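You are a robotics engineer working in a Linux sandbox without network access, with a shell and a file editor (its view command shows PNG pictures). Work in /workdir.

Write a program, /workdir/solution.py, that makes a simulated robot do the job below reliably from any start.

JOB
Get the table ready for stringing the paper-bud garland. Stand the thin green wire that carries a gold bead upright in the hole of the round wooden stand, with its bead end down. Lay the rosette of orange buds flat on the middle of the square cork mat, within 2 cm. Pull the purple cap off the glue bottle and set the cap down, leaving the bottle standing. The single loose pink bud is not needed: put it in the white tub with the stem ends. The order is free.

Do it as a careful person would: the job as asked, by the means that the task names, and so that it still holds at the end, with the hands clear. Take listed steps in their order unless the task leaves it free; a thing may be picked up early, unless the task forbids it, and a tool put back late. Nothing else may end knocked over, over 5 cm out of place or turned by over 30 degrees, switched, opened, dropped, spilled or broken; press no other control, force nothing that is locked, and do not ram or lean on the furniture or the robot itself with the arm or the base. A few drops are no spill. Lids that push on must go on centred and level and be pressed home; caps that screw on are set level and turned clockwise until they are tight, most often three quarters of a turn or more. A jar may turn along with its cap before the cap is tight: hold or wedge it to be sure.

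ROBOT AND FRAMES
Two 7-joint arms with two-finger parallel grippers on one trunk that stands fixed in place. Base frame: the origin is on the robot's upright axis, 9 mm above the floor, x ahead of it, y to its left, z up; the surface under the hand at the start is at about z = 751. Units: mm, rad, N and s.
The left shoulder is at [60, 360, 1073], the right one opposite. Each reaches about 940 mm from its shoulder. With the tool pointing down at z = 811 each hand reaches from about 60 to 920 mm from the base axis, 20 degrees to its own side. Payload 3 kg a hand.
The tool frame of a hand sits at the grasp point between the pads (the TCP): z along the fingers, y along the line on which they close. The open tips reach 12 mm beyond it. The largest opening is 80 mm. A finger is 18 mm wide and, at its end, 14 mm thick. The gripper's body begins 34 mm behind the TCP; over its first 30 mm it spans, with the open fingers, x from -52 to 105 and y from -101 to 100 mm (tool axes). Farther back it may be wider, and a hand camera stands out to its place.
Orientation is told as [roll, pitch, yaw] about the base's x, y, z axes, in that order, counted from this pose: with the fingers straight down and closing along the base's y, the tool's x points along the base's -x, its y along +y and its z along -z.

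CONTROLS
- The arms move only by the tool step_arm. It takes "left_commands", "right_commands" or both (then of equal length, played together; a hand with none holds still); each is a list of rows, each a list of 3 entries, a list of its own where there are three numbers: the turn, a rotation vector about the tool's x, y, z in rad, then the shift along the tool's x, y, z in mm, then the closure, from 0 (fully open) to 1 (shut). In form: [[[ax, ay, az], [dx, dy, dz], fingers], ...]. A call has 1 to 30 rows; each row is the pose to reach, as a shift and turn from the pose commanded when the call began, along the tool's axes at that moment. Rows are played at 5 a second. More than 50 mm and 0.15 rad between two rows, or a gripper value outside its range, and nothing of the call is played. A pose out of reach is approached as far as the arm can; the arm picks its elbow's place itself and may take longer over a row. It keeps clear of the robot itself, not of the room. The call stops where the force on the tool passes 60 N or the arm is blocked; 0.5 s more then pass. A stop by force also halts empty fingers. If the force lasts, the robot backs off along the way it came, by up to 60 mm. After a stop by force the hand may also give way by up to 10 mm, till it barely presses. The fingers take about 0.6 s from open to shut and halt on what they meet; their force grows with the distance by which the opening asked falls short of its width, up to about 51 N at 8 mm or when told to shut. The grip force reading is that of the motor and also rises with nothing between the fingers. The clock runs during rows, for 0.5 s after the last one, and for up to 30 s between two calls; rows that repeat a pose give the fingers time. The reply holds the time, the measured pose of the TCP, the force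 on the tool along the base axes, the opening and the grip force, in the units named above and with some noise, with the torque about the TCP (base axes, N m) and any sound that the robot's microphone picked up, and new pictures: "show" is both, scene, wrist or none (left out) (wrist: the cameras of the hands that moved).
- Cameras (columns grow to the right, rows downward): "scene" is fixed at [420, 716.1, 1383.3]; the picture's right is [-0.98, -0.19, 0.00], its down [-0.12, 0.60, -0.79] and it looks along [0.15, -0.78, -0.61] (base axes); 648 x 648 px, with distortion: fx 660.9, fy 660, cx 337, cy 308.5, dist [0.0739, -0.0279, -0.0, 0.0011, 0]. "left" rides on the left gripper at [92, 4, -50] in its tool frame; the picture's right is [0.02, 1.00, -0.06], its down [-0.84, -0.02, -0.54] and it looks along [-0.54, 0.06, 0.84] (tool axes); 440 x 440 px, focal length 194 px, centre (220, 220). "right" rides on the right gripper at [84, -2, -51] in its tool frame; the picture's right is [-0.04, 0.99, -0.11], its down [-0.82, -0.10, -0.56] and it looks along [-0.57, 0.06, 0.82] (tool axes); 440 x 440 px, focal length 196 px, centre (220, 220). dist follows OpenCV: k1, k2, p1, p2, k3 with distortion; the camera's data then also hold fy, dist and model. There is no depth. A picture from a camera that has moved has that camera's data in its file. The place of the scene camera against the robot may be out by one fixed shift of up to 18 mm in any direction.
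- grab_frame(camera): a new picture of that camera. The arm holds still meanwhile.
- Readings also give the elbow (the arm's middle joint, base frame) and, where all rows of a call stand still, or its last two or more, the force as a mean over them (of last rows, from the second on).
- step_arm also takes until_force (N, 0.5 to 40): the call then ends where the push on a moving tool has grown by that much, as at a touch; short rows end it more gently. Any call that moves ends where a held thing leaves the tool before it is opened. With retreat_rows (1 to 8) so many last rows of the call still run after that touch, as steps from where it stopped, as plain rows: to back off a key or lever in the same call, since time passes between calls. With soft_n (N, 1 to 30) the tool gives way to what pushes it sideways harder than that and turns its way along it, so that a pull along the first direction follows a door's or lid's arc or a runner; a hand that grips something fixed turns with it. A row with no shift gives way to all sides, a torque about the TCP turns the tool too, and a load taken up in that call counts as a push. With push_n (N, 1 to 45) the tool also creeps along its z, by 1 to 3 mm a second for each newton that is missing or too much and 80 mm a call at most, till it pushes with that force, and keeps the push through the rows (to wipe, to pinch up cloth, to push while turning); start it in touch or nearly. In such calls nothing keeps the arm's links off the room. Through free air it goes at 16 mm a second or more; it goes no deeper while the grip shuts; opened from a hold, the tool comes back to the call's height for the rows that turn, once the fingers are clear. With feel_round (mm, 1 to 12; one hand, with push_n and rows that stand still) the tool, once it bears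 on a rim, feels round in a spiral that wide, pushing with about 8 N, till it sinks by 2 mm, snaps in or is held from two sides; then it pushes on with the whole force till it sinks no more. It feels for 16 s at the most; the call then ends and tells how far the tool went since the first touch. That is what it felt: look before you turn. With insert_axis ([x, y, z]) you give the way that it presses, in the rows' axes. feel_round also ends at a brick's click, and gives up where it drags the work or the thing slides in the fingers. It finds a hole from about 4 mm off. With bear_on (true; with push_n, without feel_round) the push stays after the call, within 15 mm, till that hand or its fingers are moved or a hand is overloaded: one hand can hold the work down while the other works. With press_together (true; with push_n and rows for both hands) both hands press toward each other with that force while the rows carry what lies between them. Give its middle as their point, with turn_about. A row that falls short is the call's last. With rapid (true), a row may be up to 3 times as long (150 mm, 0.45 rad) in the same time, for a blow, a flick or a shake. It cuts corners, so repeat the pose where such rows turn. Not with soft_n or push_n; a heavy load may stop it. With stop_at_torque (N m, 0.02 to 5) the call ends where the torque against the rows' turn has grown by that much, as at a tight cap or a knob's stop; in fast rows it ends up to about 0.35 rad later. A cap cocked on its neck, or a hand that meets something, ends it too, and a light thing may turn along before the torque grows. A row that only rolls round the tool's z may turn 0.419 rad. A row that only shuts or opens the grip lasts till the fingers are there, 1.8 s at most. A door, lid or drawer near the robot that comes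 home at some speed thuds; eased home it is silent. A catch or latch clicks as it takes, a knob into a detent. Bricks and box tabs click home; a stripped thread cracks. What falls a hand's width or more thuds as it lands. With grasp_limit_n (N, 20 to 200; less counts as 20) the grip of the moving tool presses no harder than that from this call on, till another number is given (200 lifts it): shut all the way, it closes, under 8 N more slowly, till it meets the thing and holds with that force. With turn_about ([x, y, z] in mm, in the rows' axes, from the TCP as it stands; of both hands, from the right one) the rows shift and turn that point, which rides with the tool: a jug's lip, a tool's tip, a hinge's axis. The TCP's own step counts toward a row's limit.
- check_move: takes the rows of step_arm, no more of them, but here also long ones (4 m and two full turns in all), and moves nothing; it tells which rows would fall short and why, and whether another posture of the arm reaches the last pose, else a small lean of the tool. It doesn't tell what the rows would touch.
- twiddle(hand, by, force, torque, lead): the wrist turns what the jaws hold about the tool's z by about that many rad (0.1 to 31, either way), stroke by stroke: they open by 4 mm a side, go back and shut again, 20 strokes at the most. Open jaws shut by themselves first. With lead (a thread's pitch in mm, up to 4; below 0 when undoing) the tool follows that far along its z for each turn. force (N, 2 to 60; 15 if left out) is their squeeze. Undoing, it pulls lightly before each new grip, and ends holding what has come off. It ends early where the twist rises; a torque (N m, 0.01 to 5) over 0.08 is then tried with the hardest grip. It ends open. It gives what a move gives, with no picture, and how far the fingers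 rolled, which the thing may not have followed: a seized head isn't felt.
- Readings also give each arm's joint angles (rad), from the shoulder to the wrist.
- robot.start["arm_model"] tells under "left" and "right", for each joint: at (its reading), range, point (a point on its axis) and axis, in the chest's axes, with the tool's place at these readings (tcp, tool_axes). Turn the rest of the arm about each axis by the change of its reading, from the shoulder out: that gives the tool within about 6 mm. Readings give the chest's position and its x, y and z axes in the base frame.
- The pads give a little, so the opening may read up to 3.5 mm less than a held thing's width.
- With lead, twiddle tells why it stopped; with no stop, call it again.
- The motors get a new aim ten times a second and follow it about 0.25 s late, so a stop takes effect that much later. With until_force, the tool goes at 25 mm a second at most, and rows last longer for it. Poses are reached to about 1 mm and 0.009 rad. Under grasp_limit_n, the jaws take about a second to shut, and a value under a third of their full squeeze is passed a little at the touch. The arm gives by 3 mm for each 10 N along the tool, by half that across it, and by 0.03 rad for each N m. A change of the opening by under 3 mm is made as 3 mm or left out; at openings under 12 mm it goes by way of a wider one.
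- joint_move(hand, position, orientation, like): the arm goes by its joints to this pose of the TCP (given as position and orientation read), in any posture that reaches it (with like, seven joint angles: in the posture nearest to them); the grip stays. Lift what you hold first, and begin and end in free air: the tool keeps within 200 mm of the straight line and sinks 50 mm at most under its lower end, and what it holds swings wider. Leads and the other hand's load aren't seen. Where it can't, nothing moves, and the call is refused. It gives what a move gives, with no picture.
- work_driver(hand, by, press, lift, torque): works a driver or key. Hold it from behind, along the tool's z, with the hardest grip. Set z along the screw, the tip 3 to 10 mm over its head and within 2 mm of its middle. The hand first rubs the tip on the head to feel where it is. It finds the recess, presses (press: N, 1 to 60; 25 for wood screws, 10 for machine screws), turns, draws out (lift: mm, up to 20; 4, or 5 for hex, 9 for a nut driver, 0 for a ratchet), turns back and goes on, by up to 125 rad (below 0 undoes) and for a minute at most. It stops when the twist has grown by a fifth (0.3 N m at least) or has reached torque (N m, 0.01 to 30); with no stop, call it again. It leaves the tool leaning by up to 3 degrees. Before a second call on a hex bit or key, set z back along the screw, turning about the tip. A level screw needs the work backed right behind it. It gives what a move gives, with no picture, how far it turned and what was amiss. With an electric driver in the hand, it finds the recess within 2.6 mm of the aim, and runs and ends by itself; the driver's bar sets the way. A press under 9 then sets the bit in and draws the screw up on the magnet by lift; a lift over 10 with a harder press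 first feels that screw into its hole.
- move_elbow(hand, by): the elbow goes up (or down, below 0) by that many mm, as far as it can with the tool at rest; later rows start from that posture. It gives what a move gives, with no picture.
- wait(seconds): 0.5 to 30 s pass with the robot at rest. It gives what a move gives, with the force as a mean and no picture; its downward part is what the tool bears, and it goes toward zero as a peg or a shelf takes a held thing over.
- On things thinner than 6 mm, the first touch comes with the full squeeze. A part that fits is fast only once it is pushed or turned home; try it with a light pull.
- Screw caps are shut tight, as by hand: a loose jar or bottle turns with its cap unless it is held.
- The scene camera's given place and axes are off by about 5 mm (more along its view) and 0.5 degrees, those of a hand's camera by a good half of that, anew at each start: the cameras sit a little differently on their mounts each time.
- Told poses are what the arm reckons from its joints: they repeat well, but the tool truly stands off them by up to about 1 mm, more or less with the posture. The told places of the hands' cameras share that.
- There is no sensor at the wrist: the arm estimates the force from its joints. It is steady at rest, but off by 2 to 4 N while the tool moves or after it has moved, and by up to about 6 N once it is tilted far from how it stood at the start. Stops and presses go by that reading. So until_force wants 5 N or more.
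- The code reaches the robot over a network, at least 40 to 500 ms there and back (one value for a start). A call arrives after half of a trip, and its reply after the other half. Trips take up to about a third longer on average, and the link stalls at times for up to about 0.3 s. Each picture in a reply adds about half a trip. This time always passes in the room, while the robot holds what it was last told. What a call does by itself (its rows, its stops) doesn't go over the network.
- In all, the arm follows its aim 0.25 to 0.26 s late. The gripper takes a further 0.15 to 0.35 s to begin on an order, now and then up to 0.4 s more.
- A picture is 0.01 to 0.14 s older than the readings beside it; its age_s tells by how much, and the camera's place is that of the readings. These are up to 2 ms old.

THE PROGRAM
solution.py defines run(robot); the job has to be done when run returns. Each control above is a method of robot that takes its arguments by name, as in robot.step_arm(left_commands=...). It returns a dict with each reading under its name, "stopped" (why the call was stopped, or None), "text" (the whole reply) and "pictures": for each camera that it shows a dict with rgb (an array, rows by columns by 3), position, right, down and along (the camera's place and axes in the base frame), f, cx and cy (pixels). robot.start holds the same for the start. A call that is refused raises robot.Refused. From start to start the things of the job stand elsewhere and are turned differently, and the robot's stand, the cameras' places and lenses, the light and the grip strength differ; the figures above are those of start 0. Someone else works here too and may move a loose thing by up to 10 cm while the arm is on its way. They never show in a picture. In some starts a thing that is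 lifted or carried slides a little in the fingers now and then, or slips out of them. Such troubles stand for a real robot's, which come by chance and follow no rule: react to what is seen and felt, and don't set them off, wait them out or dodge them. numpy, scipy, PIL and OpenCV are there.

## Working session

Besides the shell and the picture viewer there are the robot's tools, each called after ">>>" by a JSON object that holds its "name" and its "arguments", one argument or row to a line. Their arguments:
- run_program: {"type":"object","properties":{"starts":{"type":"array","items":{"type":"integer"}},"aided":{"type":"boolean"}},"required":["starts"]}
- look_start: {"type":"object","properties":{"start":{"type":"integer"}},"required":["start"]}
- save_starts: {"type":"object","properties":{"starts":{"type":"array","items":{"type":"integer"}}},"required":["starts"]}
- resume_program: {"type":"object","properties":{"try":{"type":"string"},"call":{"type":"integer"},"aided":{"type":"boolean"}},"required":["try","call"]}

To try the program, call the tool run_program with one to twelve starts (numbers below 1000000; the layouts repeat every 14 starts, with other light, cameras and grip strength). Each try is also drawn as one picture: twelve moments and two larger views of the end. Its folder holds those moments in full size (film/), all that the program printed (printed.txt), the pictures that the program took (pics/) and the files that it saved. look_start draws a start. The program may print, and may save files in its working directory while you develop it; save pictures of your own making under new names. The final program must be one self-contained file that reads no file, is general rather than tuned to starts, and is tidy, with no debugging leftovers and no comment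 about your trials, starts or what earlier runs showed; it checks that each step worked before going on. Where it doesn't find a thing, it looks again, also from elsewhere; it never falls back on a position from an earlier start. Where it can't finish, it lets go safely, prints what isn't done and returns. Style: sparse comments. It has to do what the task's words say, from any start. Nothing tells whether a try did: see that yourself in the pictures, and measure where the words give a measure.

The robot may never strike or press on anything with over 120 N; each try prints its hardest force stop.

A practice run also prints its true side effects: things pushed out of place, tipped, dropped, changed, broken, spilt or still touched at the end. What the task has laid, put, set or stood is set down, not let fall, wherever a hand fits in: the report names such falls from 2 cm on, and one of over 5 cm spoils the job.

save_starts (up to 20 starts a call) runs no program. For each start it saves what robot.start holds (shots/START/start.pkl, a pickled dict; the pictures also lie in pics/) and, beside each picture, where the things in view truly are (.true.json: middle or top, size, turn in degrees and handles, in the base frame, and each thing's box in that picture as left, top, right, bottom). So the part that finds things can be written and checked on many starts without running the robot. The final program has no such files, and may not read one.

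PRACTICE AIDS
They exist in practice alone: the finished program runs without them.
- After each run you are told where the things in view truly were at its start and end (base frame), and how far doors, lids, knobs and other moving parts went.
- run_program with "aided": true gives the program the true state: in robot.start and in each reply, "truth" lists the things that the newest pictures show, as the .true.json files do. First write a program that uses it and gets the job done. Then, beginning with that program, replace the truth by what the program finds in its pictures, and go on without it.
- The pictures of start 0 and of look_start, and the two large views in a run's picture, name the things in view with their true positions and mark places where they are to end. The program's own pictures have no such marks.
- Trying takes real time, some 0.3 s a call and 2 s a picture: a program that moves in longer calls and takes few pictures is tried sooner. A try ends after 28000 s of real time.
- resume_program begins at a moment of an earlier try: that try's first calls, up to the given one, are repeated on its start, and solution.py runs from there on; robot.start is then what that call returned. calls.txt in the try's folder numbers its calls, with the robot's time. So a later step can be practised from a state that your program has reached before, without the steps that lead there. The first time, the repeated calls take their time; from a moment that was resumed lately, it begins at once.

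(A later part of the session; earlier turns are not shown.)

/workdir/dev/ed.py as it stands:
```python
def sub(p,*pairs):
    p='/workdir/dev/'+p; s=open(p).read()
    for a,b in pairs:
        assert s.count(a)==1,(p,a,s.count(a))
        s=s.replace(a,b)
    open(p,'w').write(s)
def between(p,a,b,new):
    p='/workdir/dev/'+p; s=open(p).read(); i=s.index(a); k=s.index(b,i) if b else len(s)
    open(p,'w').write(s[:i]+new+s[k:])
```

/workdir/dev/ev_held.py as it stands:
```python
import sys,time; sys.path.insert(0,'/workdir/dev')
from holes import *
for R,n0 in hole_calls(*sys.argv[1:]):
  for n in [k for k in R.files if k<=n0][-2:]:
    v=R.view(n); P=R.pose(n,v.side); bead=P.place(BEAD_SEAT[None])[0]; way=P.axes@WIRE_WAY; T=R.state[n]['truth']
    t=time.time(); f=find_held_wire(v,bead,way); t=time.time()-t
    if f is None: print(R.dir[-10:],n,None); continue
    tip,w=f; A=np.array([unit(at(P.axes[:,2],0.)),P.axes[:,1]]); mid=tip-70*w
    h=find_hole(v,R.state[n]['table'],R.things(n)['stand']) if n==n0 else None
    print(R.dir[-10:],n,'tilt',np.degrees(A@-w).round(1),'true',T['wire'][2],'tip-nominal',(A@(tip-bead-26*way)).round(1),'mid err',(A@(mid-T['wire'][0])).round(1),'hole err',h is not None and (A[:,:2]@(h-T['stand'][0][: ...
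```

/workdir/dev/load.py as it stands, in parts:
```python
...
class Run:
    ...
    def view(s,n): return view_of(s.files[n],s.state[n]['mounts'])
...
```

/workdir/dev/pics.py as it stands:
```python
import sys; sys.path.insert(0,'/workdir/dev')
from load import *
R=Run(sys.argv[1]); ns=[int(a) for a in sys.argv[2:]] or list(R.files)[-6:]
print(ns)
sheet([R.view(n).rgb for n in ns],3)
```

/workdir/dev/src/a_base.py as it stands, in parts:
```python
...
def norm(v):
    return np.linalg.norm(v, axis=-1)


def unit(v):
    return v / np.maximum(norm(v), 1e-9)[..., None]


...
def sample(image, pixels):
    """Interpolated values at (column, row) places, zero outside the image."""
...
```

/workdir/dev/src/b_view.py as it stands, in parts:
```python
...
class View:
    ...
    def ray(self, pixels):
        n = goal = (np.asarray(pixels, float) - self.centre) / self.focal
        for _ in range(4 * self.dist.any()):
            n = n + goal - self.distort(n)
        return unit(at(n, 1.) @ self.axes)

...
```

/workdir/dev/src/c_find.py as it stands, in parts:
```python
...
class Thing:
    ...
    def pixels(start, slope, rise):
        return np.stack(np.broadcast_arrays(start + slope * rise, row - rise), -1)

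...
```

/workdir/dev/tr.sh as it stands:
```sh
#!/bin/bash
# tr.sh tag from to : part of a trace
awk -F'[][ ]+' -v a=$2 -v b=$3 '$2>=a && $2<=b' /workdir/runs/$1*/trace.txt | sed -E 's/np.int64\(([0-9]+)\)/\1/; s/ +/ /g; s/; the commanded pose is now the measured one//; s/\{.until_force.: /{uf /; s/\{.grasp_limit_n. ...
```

```bash
cd /workdir; python dev/pics.py 035_start16 163 195 203 211 217 222; dev/tr.sh 035_start16 150 232 200; cat dev/holes.py
```

```text
[163, 195, 203, 211, 217, 222]
150 < locate wire ([505.7, 50.0], 345.0, 0, 1.0) (0.1s)
151 r 4 [505.7 49.3 827.7] gap 32.1 0.1 F [-2. 0.9 0.3] 
152 < locate wire ([506.3, 49.9], 345.0, 0, 1.0) (0.1s)
153 r 5 [505.2 50.3 791.3] gap 32.1 0.1 F [-0.8 -1.2 -0.3] 
154 r 8 {uf 5} [505.5 50.7 781.5] gap 32.1 0.0 F [-2.3 -1.1 1.1] TOUCH
154 < touch_down right 0.1 (3.4s)
155 r 4 {gl 20} [505.6 50.7 781.5] gap 11.3 20.3 F [-2.2 -1. 1.1] 
156 r 4 {gl 200} [505.6 50.7 781.5] gap 10.7 59.2 F [-2.3 -1.1 1.1] 
157 r 5 [505.6 50.6 828.4] gap 10.7 59.1 F [-2.5 -1.9 -1. ] 
157 truth wire [465.0, 61.0, 818.0] -105.0 93 inhand [42.3 -0.5 -8.4]
157 < holds right 1.0 (0.0s)
157 < threading_plan right ('right', 13.6, 18, [0.3, 0.9, 0.0, 1.4, 2.2, 0.5, 0.7]) (0.1s)
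158 r 13 [662.8 -10.9 889.1] gap 10.7 59.2 F [-3.1 -0.7 0.2] 
158 truth wire [646.0, 24.0, 907.0] -161.0 55 inhand [41.8 -0.1 -8.3]
159 r 13 [826.6 -76.8 870.2] gap 10.7 59.0 F [-4.7 -1.8 -0.7] 
159 truth wire [833.0, -71.0, 912.0] 136.0 0 inhand [41.9 0.2 -7.9]
160 r 2 [826. -75.3 870.6] gap 10.7 58.5 F [-4.4 -1.7 -1.1] 
160 truth wire [832.0, -69.0, 913.0] 136.0 0 inhand [42.5 -0.4 -8.2]
161 < locate stand ([882.8, -48.5], 0.0, 0, 0.71) (0.1s)
162 r 5 [851.9 -64.1 833.5] gap 10.7 59.1 F [-2.6 -1.8 0.8] 
162 truth wire [858.0, -57.0, 876.0] 136.0 1 inhand [42.9 -0.5 -7.6]
163 truth wire [858.0, -58.0, 876.0] 136.0 1 
163 < holds right 1.0 (0.0s)
163 PRINT Could not stand the wire in its hole: the wire has slipped in the fingers.
163 >> recover
163 < holds right 1.0 (0.0s)
164 r 4 [852.4 -64.8 858.3] gap 10.7 58.8 F [-3.5 -1.1 -1. ] 
164 truth wire [858.0, -58.0, 900.0] 136.0 1 inhand [41.9 -0.7 -7.8]
165 r 13 [683.4 -8.2 889. ] gap 10.7 58.6 F [-1. 0.7 -0.8] 
165 truth wire [661.0, 22.0, 911.0] -156.0 49 inhand [42.9 -0.5 -7.7]
166 r 13 [505.2 51.5 826.6] gap 10.7 58.5 F [-1. -0.3 1.1] 
166 truth wire [465.0, 62.0, 816.0] -105.0 93 inhand [42.1 -0.5 -8.2]
167 r 3 [506.2 50.6 805.9] gap 10.7 59.1 F [-0.3 -1.4 0.7] 
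167 truth wire [466.0, 61.0, 795.0] -104.0 93 inhand [42.2 -0.2 -7.7]
168 r 18 {uf 5} [505.8 50.3 781.3] gap 10.7 58.8 F [-2.1 -0.8 1.1] TOUCH
168 truth wire [466.0, 60.0, 771.0] -104.0 93 inhand [41.5 -0.8 -8. ]
168 < touch_down right -0.2 (7.3s)
169 r 5 [505.8 50.2 781.3] gap 40.7 0.0 F [-1.9 -1. 1.4] 
169 truth wire [465.0, 61.0, 771.0] -109.0 93 
170 r 4 [487.5 55.3 822.3] gap 40.7 0.1 F [-0.8 -1.9 -0.2] 
171 r 4 [487. 55.8 916.6] gap 40.7 0.0 F [-2.4 -1.5 0.1] 
171 >> survey
172 r 15 [ 398.1 -428.9 1088. ] gap 79.8 0.1 F [-2. 1. -0.3] 
173 l 8 [ 519.6 189.7 1036.5] gap 80.0 0.0 F [0.7 0.9 0.6] 
173 r 8 [ 520.4 -189. 1037.3] gap 79.8 0.1 F [-0.6 2.3 0.4] 
176 l 6 [ 720.4 170.4 1117.6] gap 80.0 0.0 F [0.9 2. 0.3] 
176 r 6 [ 720.5 -171. 1116.6] gap 79.8 0.1 F [-1.8 0.2 -0.4] 
179 l 11 [ 400.3 430.7 1085.3] gap 80.0 0.0 F [0.4 1.6 0.2] 
179 r 11 [ 399.1 -429.9 1087.8] gap 79.8 0.1 F [-2. 0.4 -0.1] 
179 < locate mat ([672.9, -59.2], 69.9, 0, 1.0) (0.4s)
179 < locate tub ([728.5, 120.4], 94.5, 0, 0.89) (0.9s)
179 < locate stand ([882.3, -48.2], 0.0, 0, 0.94) (0.3s)
179 < locate bottle ([541.6, -118.5], 0.0, 0, 0.64) (0.1s)
179 < locate rosette ([672.7, -58.8], -5.6, 6, 1.0) (0.4s)
179 < locate bud ([728.0, 120.7], 127.0, 3, 0.69) (0.0s)
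179 < locate wire ([504.4, 48.8], 343.0, 0, 1.0) (0.1s)
179 < locate cap ([460.1, -196.6], 0.0, 0, 0.96) (0.1s)
179 >> stand_wire
179 < taking_plan left ('left', 17.4, 0, [0.6, 0.2, -0.0, 2.2, 0.0, 0.7, 0.3]) (0.1s)
179 < slant_plan left wire ('left', 17.4, 0, [0.6, 0.2, -0.0, 2.2, 0.0, 0.7, 0.3]) (0.1s)
179 < threading_plan left wire None (0.0s)
179 < taking_plan right ('right', 18.7, 0, [0.7, 0.4, 0.0, 2.0, -0.0, 0.8, 1.1]) (0.1s)
179 < slant_plan right wire ('right', 18.7, 0, [0.7, 0.4, 0.0, 2.0, -0.0, 0.8, 1.1]) (0.1s)
179 < threading_plan right wire ('right', 14.9, 18, [0.3, 0.9, 0.0, 1.4, 2.2, 0.5, 0.7]) (0.1s)
179 < taking_plan right ('right', 18.7, 0, [0.7, 0.4, 0.0, 2.0, -0.0, 0.8, 1.1]) (0.1s)
179 < slant_plan right wire ('right', 18.7, 0, [0.7, 0.4, 0.0, 2.0, -0.0, 0.8, 1.1]) (0.1s)
180 r 14 [502.9 49.4 916.2] gap 31.5 0.1 F [-0.8 0. 0.8] 
181 r 2 [504.3 48.2 917.1] gap 31.5 0.1 F [-0.6 0.4 0.5] 
182 < locate wire ([504.4, 48.6], 341.5, 0, 1.0) (0.2s)
183 r 4 [504.4 49.4 828.5] gap 31.5 0.1 F [ 0.1 0.5 -0.1] 
184 < locate wire ([504.7, 48.7], 341.5, 0, 1.0) (0.1s)
185 r 5 [504.2 48.7 790.6] gap 31.5 0.0 F [-1.2 -0.9 0.6] 
186 r 8 {uf 5} [503.4 48.7 781.4] gap 31.5 0.0 F [-1. -0.1 1.2] TOUCH
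186 < touch_down right -0.1 (3.4s)
187 r 4 {gl 20} [503.4 48.7 781.4] gap 11.3 18.7 F [-1.1 -0.3 1.2] 
188 r 4 {gl 200} [503.4 48.7 781.4] gap 10.9 59.3 F [-1.1 -0.1 1.3] 
189 r 5 [503.8 48.6 828.3] gap 10.9 59.4 F [-1.1 -1.3 -0.4] 
189 truth wire [465.0, 61.0, 818.0] -109.0 93 inhand [41.3 -0.7 -7.9]
189 < holds right 1.0 (0.0s)
189 < threading_plan right ('right', 13.0, 18, [0.3, 0.9, 0.0, 1.4, 2.2, 0.5, 0.7]) (0.3s)
190 r 13 [672.2 -16. 888. ] gap 10.9 59.5 F [-1.6 0.6 1. ] 
190 truth wire [657.0, 18.0, 907.0] -160.0 52 inhand [41.1 -0.5 -7.7]
191 r 12 [826.7 -77.1 871.9] gap 10.9 58.7 F [-4.3 -2. -0.4] 
191 truth wire [833.0, -71.0, 913.0] 143.0 1 inhand [41.4 0. -7.3]
192 r 2 [826.3 -74.6 870.7] gap 10.9 58.6 F [-4.8 -2.2 0.2] 
192 truth wire [832.0, -68.0, 912.0] 144.0 1 inhand [41.5 -0.6 -7.9]
193 < locate stand ([882.8, -48.5], 0.0, 0, 0.71) (0.1s)
194 r 5 [851.7 -64.7 832.5] gap 10.9 59.2 F [-3.9 -1.4 0.6] 
194 truth wire [858.0, -58.0, 874.0] 144.0 0 inhand [41.9 -0.4 -7.1]
195 < holds right 1.0 (0.0s)
195 < hole [884.2 -48.1]
196 r 4 [878.8 -54.2 834.9] gap 10.9 59.2 F [-3. -2.8 -0.8] 
196 truth wire [885.0, -48.0, 876.0] 144.0 0 inhand [41.4 -0.1 -7.3]
197 r 2 [877.4 -55. 832.7] gap 10.9 59.1 F [-3.5 -2.5 -0.7] 
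197 truth wire [884.0, -49.0, 874.0] 144.0 0 inhand [41.6 0.3 -7.3]
198 r 2 [877.7 -55.3 833.6] gap 10.9 59.0 F [-3.8 -2.4 -0.2] 
198 truth wire [884.0, -49.0, 875.0] 144.0 0 inhand [41.7 -0.1 -7.3]
199 r 2 [878.3 -54.1 833. ] gap 10.9 58.8 F [-4. -2.2 1.2] 
199 truth wire [884.0, -48.0, 874.0] 144.0 0 inhand [41.1 -0.4 -7.7]
200 r 15 {uf 5} [878.9 -54. 823. ] gap 10.9 58.9 F [-3.1 -3.1 2.4] TOUCH
200 truth wire [885.0, -47.0, 864.0] 144.0 0 inhand [41.5 -0.8 -6.8]
200 truth stand [884.0, -49.0, 780.0] 2.0 0 
201 r 2 [878. -54.2 830.8] gap 10.9 59.0 F [-3.4 -2.1 0.8] 
201 truth wire [884.0, -48.0, 872.0] 144.0 0 inhand [41.4 -0.3 -7.5]
202 r 3 [852.1 -64.3 833. ] gap 10.9 58.5 F [-4.5 -0.9 0.3] 
202 truth wire [858.0, -58.0, 874.0] 144.0 1 inhand [41.2 -0.3 -7.7]
203 < holds right 1.0 (0.0s)
203 < hole [885.2 -48.1]
204 r 4 [880.3 -54.1 834.9] gap 10.9 58.9 F [-3.6 -2.5 0.4] 
204 truth wire [886.0, -47.0, 876.0] 144.0 1 inhand [41.4 -1. -7.4]
205 r 2 [880.4 -54.4 834.2] gap 10.9 58.9 F [-3.3 -3. 0.1] 
205 truth wire [886.0, -48.0, 875.0] 144.0 1 inhand [40.9 -0.6 -7.8]
206 r 2 [878.9 -54.3 834.1] gap 10.9 59.0 F [-2.5 -2.1 -0.5] 
206 truth wire [885.0, -48.0, 875.0] 144.0 1 inhand [41.1 -0.1 -7.6]
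207 r 2 [879.4 -53.9 832.8] gap 10.9 59.1 F [-3.3 -2.5 -0.9] 
207 truth wire [886.0, -47.0, 874.0] 144.0 1 inhand [41.7 -0.2 -7. ]
208 r 15 {uf 5} [879.8 -54.1 823.2] gap 10.9 58.6 F [-3.2 -1.5 0.3] TOUCH
208 truth wire [886.0, -47.0, 864.0] 144.0 1 inhand [41.3 -0.6 -6.9]
209 r 2 [879.5 -54.1 830.6] gap 10.9 59.2 F [-3.9 -2.2 -1.2] 
209 truth wire [886.0, -47.0, 872.0] 144.0 1 inhand [41.9 -0.4 -7. ]
210 r 3 [852.2 -64.4 833.2] gap 10.9 59.3 F [-3.7 0.6 -0.1] 
210 truth wire [858.0, -58.0, 874.0] 144.0 1 inhand [41. -0.4 -7.6]
211 < holds right 1.0 (0.0s)
211 < hole [885.4 -48. ]
212 r 4 [879.9 -52.7 834.9] gap 10.9 58.9 F [-4.3 -2.4 -0.1] 
212 truth wire [886.0, -46.0, 876.0] 144.0 1 inhand [41.4 -0.4 -7.4]
213 r 2 [879.5 -53.2 833.4] gap 10.9 59.6 F [-4.2 -2.4 -0.2] 
213 truth wire [886.0, -46.0, 875.0] 144.0 1 inhand [42.1 -0.5 -7. ]
214 r 15 {uf 5} [879.4 -53.1 823.1] gap 10.9 58.6 F [-1.8 -1. 1. ] TOUCH
214 truth wire [886.0, -46.0, 864.0] 144.0 1 inhand [41.5 -0.3 -6.7]
214 truth stand [885.0, -49.0, 780.0] 2.0 0 
215 r 2 [879.4 -53.4 830.8] gap 10.9 58.9 F [-4.3 -0.9 0.5] 
215 truth wire [886.0, -47.0, 872.0] 144.0 1 inhand [41.6 0.1 -7.3]
216 r 3 [852.8 -64.2 833.3] gap 10.9 58.9 F [-3.7 -1.2 1. ] 
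216 truth wire [859.0, -58.0, 875.0] 144.0 0 inhand [41.9 -0.2 -7.7]
217 < holds right 1.0 (0.0s)
217 < hole [885.8 -47.9]
218 r 4 [878.4 -53.5 835. ] gap 10.9 59.0 F [-4.1 -1. -0.6] 
218 truth wire [885.0, -47.0, 876.0] 144.0 0 inhand [41.4 -0.1 -7. ]
219 r 16 {uf 5} [878.8 -53.4 823. ] gap 10.9 58.9 F [-3.3 -1.5 2.8] TOUCH
219 truth wire [885.0, -47.0, 864.0] 144.0 0 inhand [41.3 -0.3 -7.3]
219 truth stand [885.0, -48.0, 780.0] 2.0 0 
220 r 2 [878.9 -54. 831.6] gap 10.9 59.3 F [-3.9 -1.5 0.1] 
220 truth wire [885.0, -47.0, 873.0] 144.0 0 inhand [41.8 -0.8 -7.2]
221 r 3 [852.6 -64.1 832.5] gap 10.9 59.4 F [-3.1 -1.3 -1.3] 
221 truth wire [859.0, -58.0, 874.0] 144.0 0 inhand [41.8 0.1 -7.5]
222 < holds right 1.0 (0.0s)
222 < hole [886.1 -47.3]
223 r 4 [878.6 -54. 834.9] gap 10.9 58.9 F [-2.1 -1.6 0.6] 
223 truth wire [885.0, -47.0, 876.0] 144.0 0 inhand [41.6 -0.5 -6.7]
224 r 16 {uf 5} [878.5 -53.6 807.3] gap 10.9 58.9 F [-3.2 -0.7 -0.4] TOUCH
224 truth wire [884.0, -47.0, 848.0] 144.0 0 inhand [40.9 -0.8 -7.3]
225 < holds right 1.0 (0.0s)
226 r 2 [878.1 -54.5 808.6] gap 10.9 59.5 F [-3.5 -1.2 -1.4] 
226 truth wire [884.0, -48.0, 850.0] 144.0 1 inhand [41.6 -0.4 -7.7]
227 r 5 [878.1 -54.1 808.6] gap 31.9 0.1 F [-3.5 -1.3 -1.4] 
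227 truth wire [884.0, -48.0, 841.0] 144.0 0 
228 r 6 [848.1 -83.8 825.8] gap 31.9 0.1 F [-4.4 -0.5 -1.2] 
230 r 4 [ 818.3 -112.8 842.6] gap 31.9 0.0 F [-3.2 -1.2 0. ] 
231 r 3 [ 818.9 -112.9 916.3] gap 31.9 0.1 F [-3.8 -2.9 0.1] 
231 >> survey
232 r 13 [ 625. -259.7 995.4] gap 80.0 0.1 F [-3.5 -0.2 -0.1] 
import sys,re; sys.path.insert(0,'/workdir/dev')
from load import *
def hole_calls(*tags):
    for tag in tags:
        for d in sorted(glob.glob('/workdir/runs/'+tag)):
            if not os.path.exists(d+'/state.pkl'): continue
            R=Run(os.path.basename(d))
            for l in open(d+'/trace.txt'):
                if '< hole' in l: yield R,int(re.match(r'\[ *(\d+)',l)[1])
```

View /workdir/view/a.png

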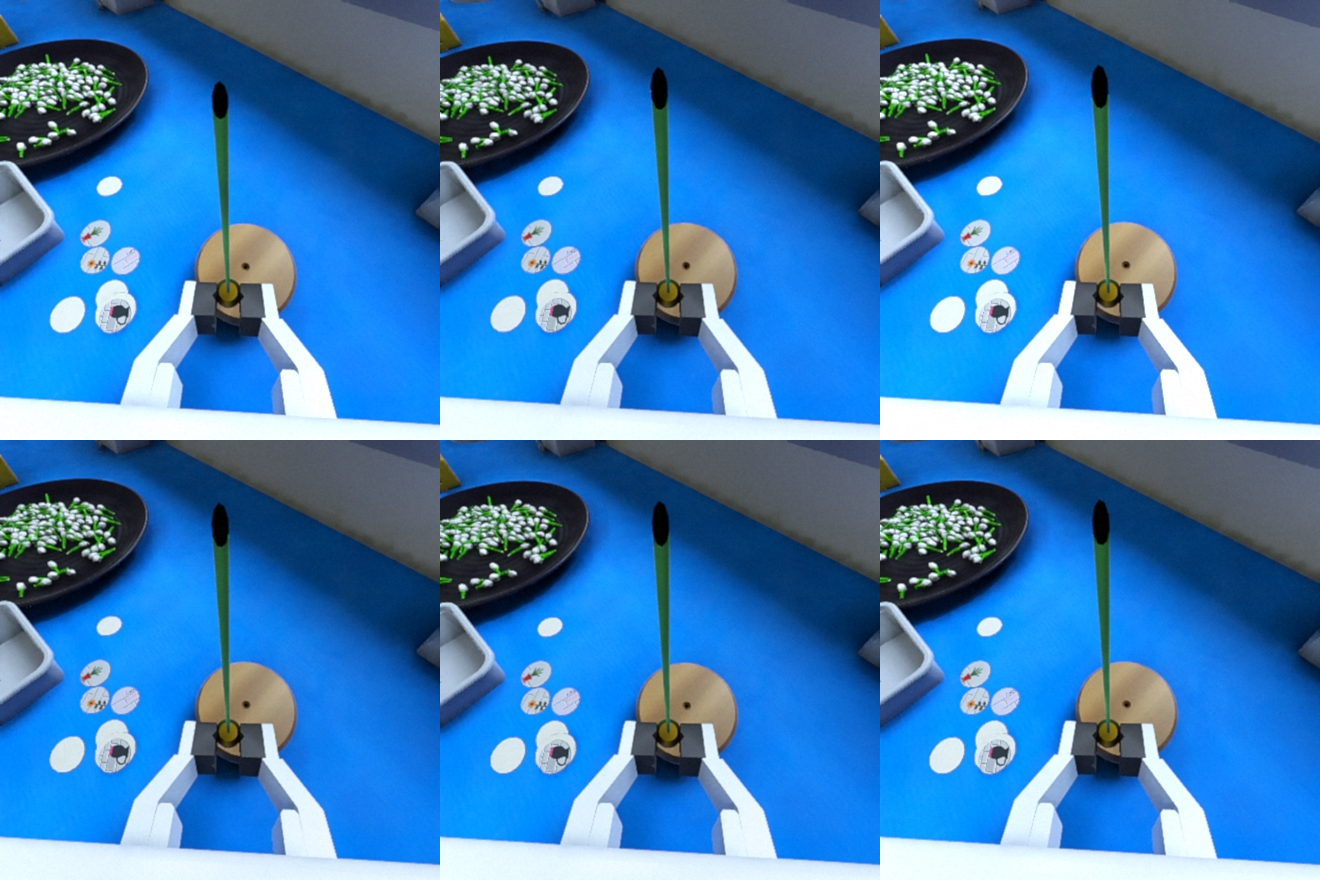

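```bash
cd /workdir; python dev/ev_held.py '03[045]_*' > /tmp/held_old.txt; cat > /tmp/e.py <<'EOF'
import sys; sys.path.insert(0,'/workdir/dev')
from ed import *
between('src/c_find.py',"    starts, slopes = column + np.arange(-10, 10, .5)","    width = norm(unit(np.cross(left",'''    starts, slopes = column + np.arange(-10, 10, .5), np.arange(-.7, .7, .007)
    cover = sample(view.green, pixels(starts[:, None, None], slopes[:, None], np.arange(20, row - 4, 4))).mean(-1)
    i, k = np.unravel_index(cover.argmax(), cover.shape)
    start, slope, rises = starts[i], slopes[k], np.arange(20, row - 2)
    top = rises[np.cumsum(sample(view.green, pixels(start, slope, rises)) - .6).argmax()]
    if top < .4 * row:
        return None
    contrast = cv2.Sobel(green - (red + blue) / 2, cv2.CV_32F, 1, 0)
    for _ in range(2):
        starts, slopes = start + np.arange(-3, 3, .1), slope + np.arange(-.16, .16, .0005)
        ridge = sample(green - np.maximum(red, blue), pixels(starts[:, None], slope, np.arange(15, 45))).mean(1)
        start, sides = starts[ndimage.gaussian_filter1d(ridge, 10, mode='nearest').argmax()], []
        for side in (-1, 1):
            edge = sample(-side * contrast, pixels(start + 1.4 * side, slopes[:, None], np.arange(top / 3, top - 2)))
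            sides.append((start + 1.4 * side, slopes[edge.mean(1).argmax()]))
        slope = (sides[0][1] + sides[1][1]) / 2

    left, right, middle = (view.ray(pixels(*line, .75 * top)) for line in (*sides, (start, slope)))
''')
EOF
python /tmp/e.py; python dev/ev_held.py '03[045]_*' > /tmp/held_new.txt; paste -d'\n' /tmp/held_old.txt /tmp/held_new.txt | grep -v False | cut -c1-150
```

```text
030_start0 197 tilt [ 0.5 -0. ] true 1 tip-nominal [-0.1  0.3] mid err [0.2 0.4] hole err [1.2 1.3] 0.01
030_start0 197 tilt [ 0.5 -0. ] true 1 tip-nominal [-0.1  0.3] mid err [0.2 0.4] hole err [1.2 1.3] 0.01
030_start1 139 tilt [ 3.9 -0.3] true 4 tip-nominal [-0.6  0.1] mid err [0.3 0.4] hole err [ 0.3 -0.6] 0.01
030_start1 139 tilt [ 3.9 -0.3] true 4 tip-nominal [-0.6  0.1] mid err [0.3 0.4] hole err [ 0.3 -0.6] 0.01
30_start18 151 tilt [0.1 0.1] true 1 tip-nominal [-0.3 -0.3] mid err [-0.2 -0.1] hole err [ 1.2 -0.5] 0.01
30_start18 151 tilt [0.1 0.1] true 1 tip-nominal [-0.3 -0.3] mid err [-0.2 -0.1] hole err [ 1.2 -0.5] 0.02
030_start3 122 tilt [0.8 1.1] true 1 tip-nominal [-2.1 -0.3] mid err [-1.8  0.3] hole err [ 0.2 -0.9] 0.01
030_start3 122 tilt [0.8 1.1] true 1 tip-nominal [-2.1 -0.3] mid err [-1.8  0.3] hole err [ 0.2 -0.9] 0.01
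030_start5 124 tilt [ 0.6 -0.7] true 1 tip-nominal [-0.9  1. ] mid err [0.5 0.7] hole err [-0.9  0.9] 0.01
030_start5 124 tilt [ 0.6 -0.7] true 1 tip-nominal [-0.9  1. ] mid err [0.5 0.7] hole err [-0.9  0.9] 0.02
030_start6 140 tilt [-0.7  0.2] true 0 tip-nominal [-0.9  0.1] mid err [-2. -0.] hole err [-0.1 -0.6] 0.01
030_start6 140 tilt [-0.7  0.2] true 0 tip-nominal [-0.9  0.1] mid err [-2. -0.] hole err [-0.1 -0.6] 0.01
030_start7 191 tilt [2.5 0.1] true 3 tip-nominal [-0.7 -0.8] mid err [-0.6 -0.3] hole err [ 0.1 -0.8] 0.01
030_start7 191 tilt [2.5 0.1] true 3 tip-nominal [-0.7 -0.8] mid err [-0.6 -0.3] hole err [ 0.1 -0.8] 0.01
030_start8 128 tilt [-0.2 -0.6] true 1 tip-nominal [0.5 0.1] mid err [0.8 0.2] hole err [1.4 0.3] 0.01
030_start8 128 tilt [-0.2 -0.6] true 1 tip-nominal [0.5 0.1] mid err [0.8 0.2] hole err [1.4 0.3] 0.01
34_start10 146 tilt [-1.2  0.5] true 1 tip-nominal [ 0.5 -0.7] mid err [-0.7  0. ] hole err [0.  0.6] 0.01
34_start10 146 tilt [-1.2  0.5] true 1 tip-nominal [ 0.5 -0.7] mid err [-0.7  0. ] hole err [0.  0.6] 0.01
34_start11 138 tilt [-0.  -0.7] true 1 tip-nominal [-0.   1.1] mid err [0.  0.4] hole err [ 0.7 -0.6] 0.01
34_start11 138 tilt [-0.  -0.7] true 1 tip-nominal [-0.   1.1] mid err [0.  0.4] hole err [ 0.7 -0.6] 0.01
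34_start12 144 tilt [-0.6  0.1] true 1 tip-nominal [ 0.1 -1.4] mid err [-0.5 -1.3] hole err [-0.3 -0.7] 0.01
34_start12 144 tilt [-0.6  0.1] true 1 tip-nominal [ 0.1 -1.4] mid err [-0.5 -1.3] hole err [-0.3 -0.7] 0.01
034_start3 125 tilt [ 0.8 -0.3] true 1 tip-nominal [-1.1  0.1] mid err [-0.9 -0.4] hole err [-0.7 -0.9] 0.01
034_start3 125 tilt [ 0.8 -0.3] true 1 tip-nominal [-1.1  0.1] mid err [-0.9 -0.4] hole err [-0.7 -0.9] 0.01
034_start5 126 tilt [0.7 0.6] true 1 tip-nominal [-0.5  1.2] mid err [0.3 2. ] hole err [1.  1.2] 0.01
034_start5 126 tilt [0.7 0.6] true 1 tip-nominal [-0.5  1.2] mid err [0.3 2. ] hole err [1.  1.2] 0.01
034_start7 128 tilt [1.6 0.2] true 2 tip-nominal [-0.2 -0.6] mid err [-0.2 -0.1] hole err [ 0.3 -0.6] 0.01
034_start7 128 tilt [1.6 0.2] true 2 tip-nominal [-0.2 -0.6] mid err [-0.2 -0.1] hole err [ 0.3 -0.6] 0.01
35_start14 162 tilt [ 0.5 -0.5] true 1 tip-nominal [-0.6  0.5] mid err [-0.4  0.7] hole err [-0.   0.9] 0.01
35_start14 162 tilt [ 0.5 -0.5] true 1 tip-nominal [-0.6  0.5] mid err [-0.4  0.7] hole err [-0.   0.9] 0.01
35_start15 141 tilt [-0.7 -0.2] true 0 tip-nominal [-0.7 -0.3] mid err [-1.1 -1. ] hole err [-1. -2.] 0.01
35_start15 141 tilt [-0.7 -0.2] true 0 tip-nominal [-0.7 -0.3] mid err [-1.1 -1. ] hole err [-1. -2.] 0.01
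35_start16 195 tilt [ 0.9 -0.4] true 0 tip-nominal [ 0.2 -0.2] mid err [ 1.1 -0.3] hole err [1.4 0.2] 0.01
35_start16 195 tilt [ 1.1 -0.5] true 0 tip-nominal [ 0.1 -0.1] mid err [ 1.2 -0.3] hole err [1.4 0.2] 0.01
35_start16 203 tilt [ 1.2 -0.4] true 1 tip-nominal [0.3 0.3] mid err [1.9 0.1] hole err [1.5 0.2] 0.01
35_start16 203 tilt [ 1.5 -0.4] true 1 tip-nominal [0.1 0.3] mid err [2.1 0.1] hole err [1.5 0.2] 0.01
35_start16 211 tilt [ 1.4 -0.4] true 1 tip-nominal [0.2 0.3] mid err [2.  0.2] hole err [1.7 0.3] 0.01
35_start16 211 tilt [ 1.5 -0.4] true 1 tip-nominal [0.1 0.3] mid err [2.1 0.1] hole err [1.7 0.3] 0.01
35_start16 217 tilt [ 0.7 -0.4] true 0 tip-nominal [ 0.4 -0.1] mid err [ 1.4 -0.3] hole err [ 1.3 -0.2] 0.01
35_start16 217 tilt [ 0.8 -0.4] true 0 tip-nominal [ 0.4 -0.1] mid err [ 1.4 -0.3] hole err [ 1.3 -0.2] 0.01
35_start16 222 tilt [ 0.9 -0.3] true 0 tip-nominal [ 0.3 -0.1] mid err [ 1.5 -0.6] hole err [1.3 0.3] 0.01
35_start16 222 tilt [ 1.  -0.3] true 0 tip-nominal [ 0.3 -0.1] mid err [ 1.6 -0.6] hole err [1.3 0.3] 0.01
35_start20 142 tilt [-1.3  0.5] true 0 tip-nominal [ 0.3 -0.2] mid err [-0.7  0. ] hole err [-0.2 -0.1] 0.01
35_start20 142 tilt [-1.3  0.5] true 0 tip-nominal [ 0.3 -0.2] mid err [-0.7  0. ] hole err [-0.2 -0.1] 0.02
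35_start22 148 tilt [-0.3  0.3] true 0 tip-nominal [-0.3  0.1] mid err [-0.3  0.4] hole err [ 0.2 -0.2] 0.01
35_start22 148 tilt [-0.2  0.3] true 0 tip-nominal [-0.4  0.1] mid err [-0.2  0.4] hole err [ 0.2 -0.2] 0.01
35_start27 141 tilt [-0.6  0.4] true 1 tip-nominal [ 1.3 -0.8] mid err [-0.1 -0.1] hole err [ 0.9 -0.2] 0.01
35_start27 141 tilt [-0.6  0.4] true 1 tip-nominal [ 1.3 -0.8] mid err [-0.1 -0.1] hole err [ 0.9 -0.2] 0.02
```

```bash
cd /workdir; for r in 036 037 038 039; do echo == $r; cut -c1-220 runs/${r}_start32/printed.txt | head -12; done
```

```text
== 036
at [910.8  22.3  24.7] gap 79.8 0.1 stand ([915.0, 20.0, 780.0], -117.0, 0)
up [911.7  20.8  30. ] gap 79.8 0.0 stand ([915.0, 20.0, 780.0], -117.0, 0)
shut [911.7  20.9  30. ] gap 61.7 0.1 stand ([934.0, 10.0, 780.0], -110.0, 0)
drawn [891.4  29.5  30.2] gap 61.7 0.0 stand ([934.0, 10.0, 780.0], -110.0, 0)
== 037
Traceback (most recent call last):
  File "solution.py", line 1798, in run
    j.travel(arm,p.starts[0],CARRY); arm.move(p.route[2].raised(8),15); say('over'); j.scene.look(arm)
                 ^^^^^^^^
AttributeError: 'NoneType' object has no attribute 'starts'
== 038
over [885.7  34.4  62.5] F [ 1.5 -0.3 -1.6] stand ([915.0, 20.0, 780.0], -117.0, 0) wire 0 [41.4 -0.  -7.3]
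touch [886.1  35.   57. ] F [ 2.2  0.5 -0.8] stand ([915.0, 20.0, 780.0], -118.0, 0) wire 0 [41.3 -0.  -6.3]
drawn [871.8  40.   57. ] F [ 2.2 -0.4 -1.5] stand ([912.0, 21.0, 780.0], -117.0, 0) wire 0 [41.1  0.5 -6.7]
drawn [858.5  45.8  57.2] F [ 2.8  0.6 -0.9] stand ([912.0, 21.0, 780.0], -117.0, 0) wire 0 [41.9  0.1 -7. ]
up [858.5  45.6  66.7] F [ 2.2  0.3 -3. ] stand ([912.0, 21.0, 780.0], -117.0, 0) wire 0 [41.4 -0.  -6.9]
== 039
over [889.6  32.8  63.1] F [ 1.3  0.5 -1.8] stand ([915.0, 20.0, 780.0], -117.0, 0) wire 3 [43.5  0.8 -5.7]
touch [890.7  33.4  55.5] F [ 0.4  0.8 -1. ] stand ([915.0, 20.0, 780.0], -117.0, 0) wire 3 [43.3 -0.1 -5.3]
push None [882.3  36.7  55.4] F [3.2 0.  4.4] stand ([908.0, 24.0, 780.0], -118.0, 0) wire 2 [42.8  0.4 -6.5]
push None [873.9  39.8  55.4] F [2.9 0.2 4. ] stand ([900.0, 26.0, 780.0], -118.0, 0) wire 0 [42.4  0.3 -7.5]
push None [865.3  43.5  53.9] F [ 3.4 -1.4  4.4] stand ([896.0, 27.0, 780.0], -118.0, 0) wire 10 [ 40.6   1.8 -13.3]
up [864.5  43.1  59.8] F [ 3.3  0.6 -0.8] stand ([895.0, 27.0, 780.0], -117.0, 0) wire 10 [ 40.4   1.8 -14.1]
```

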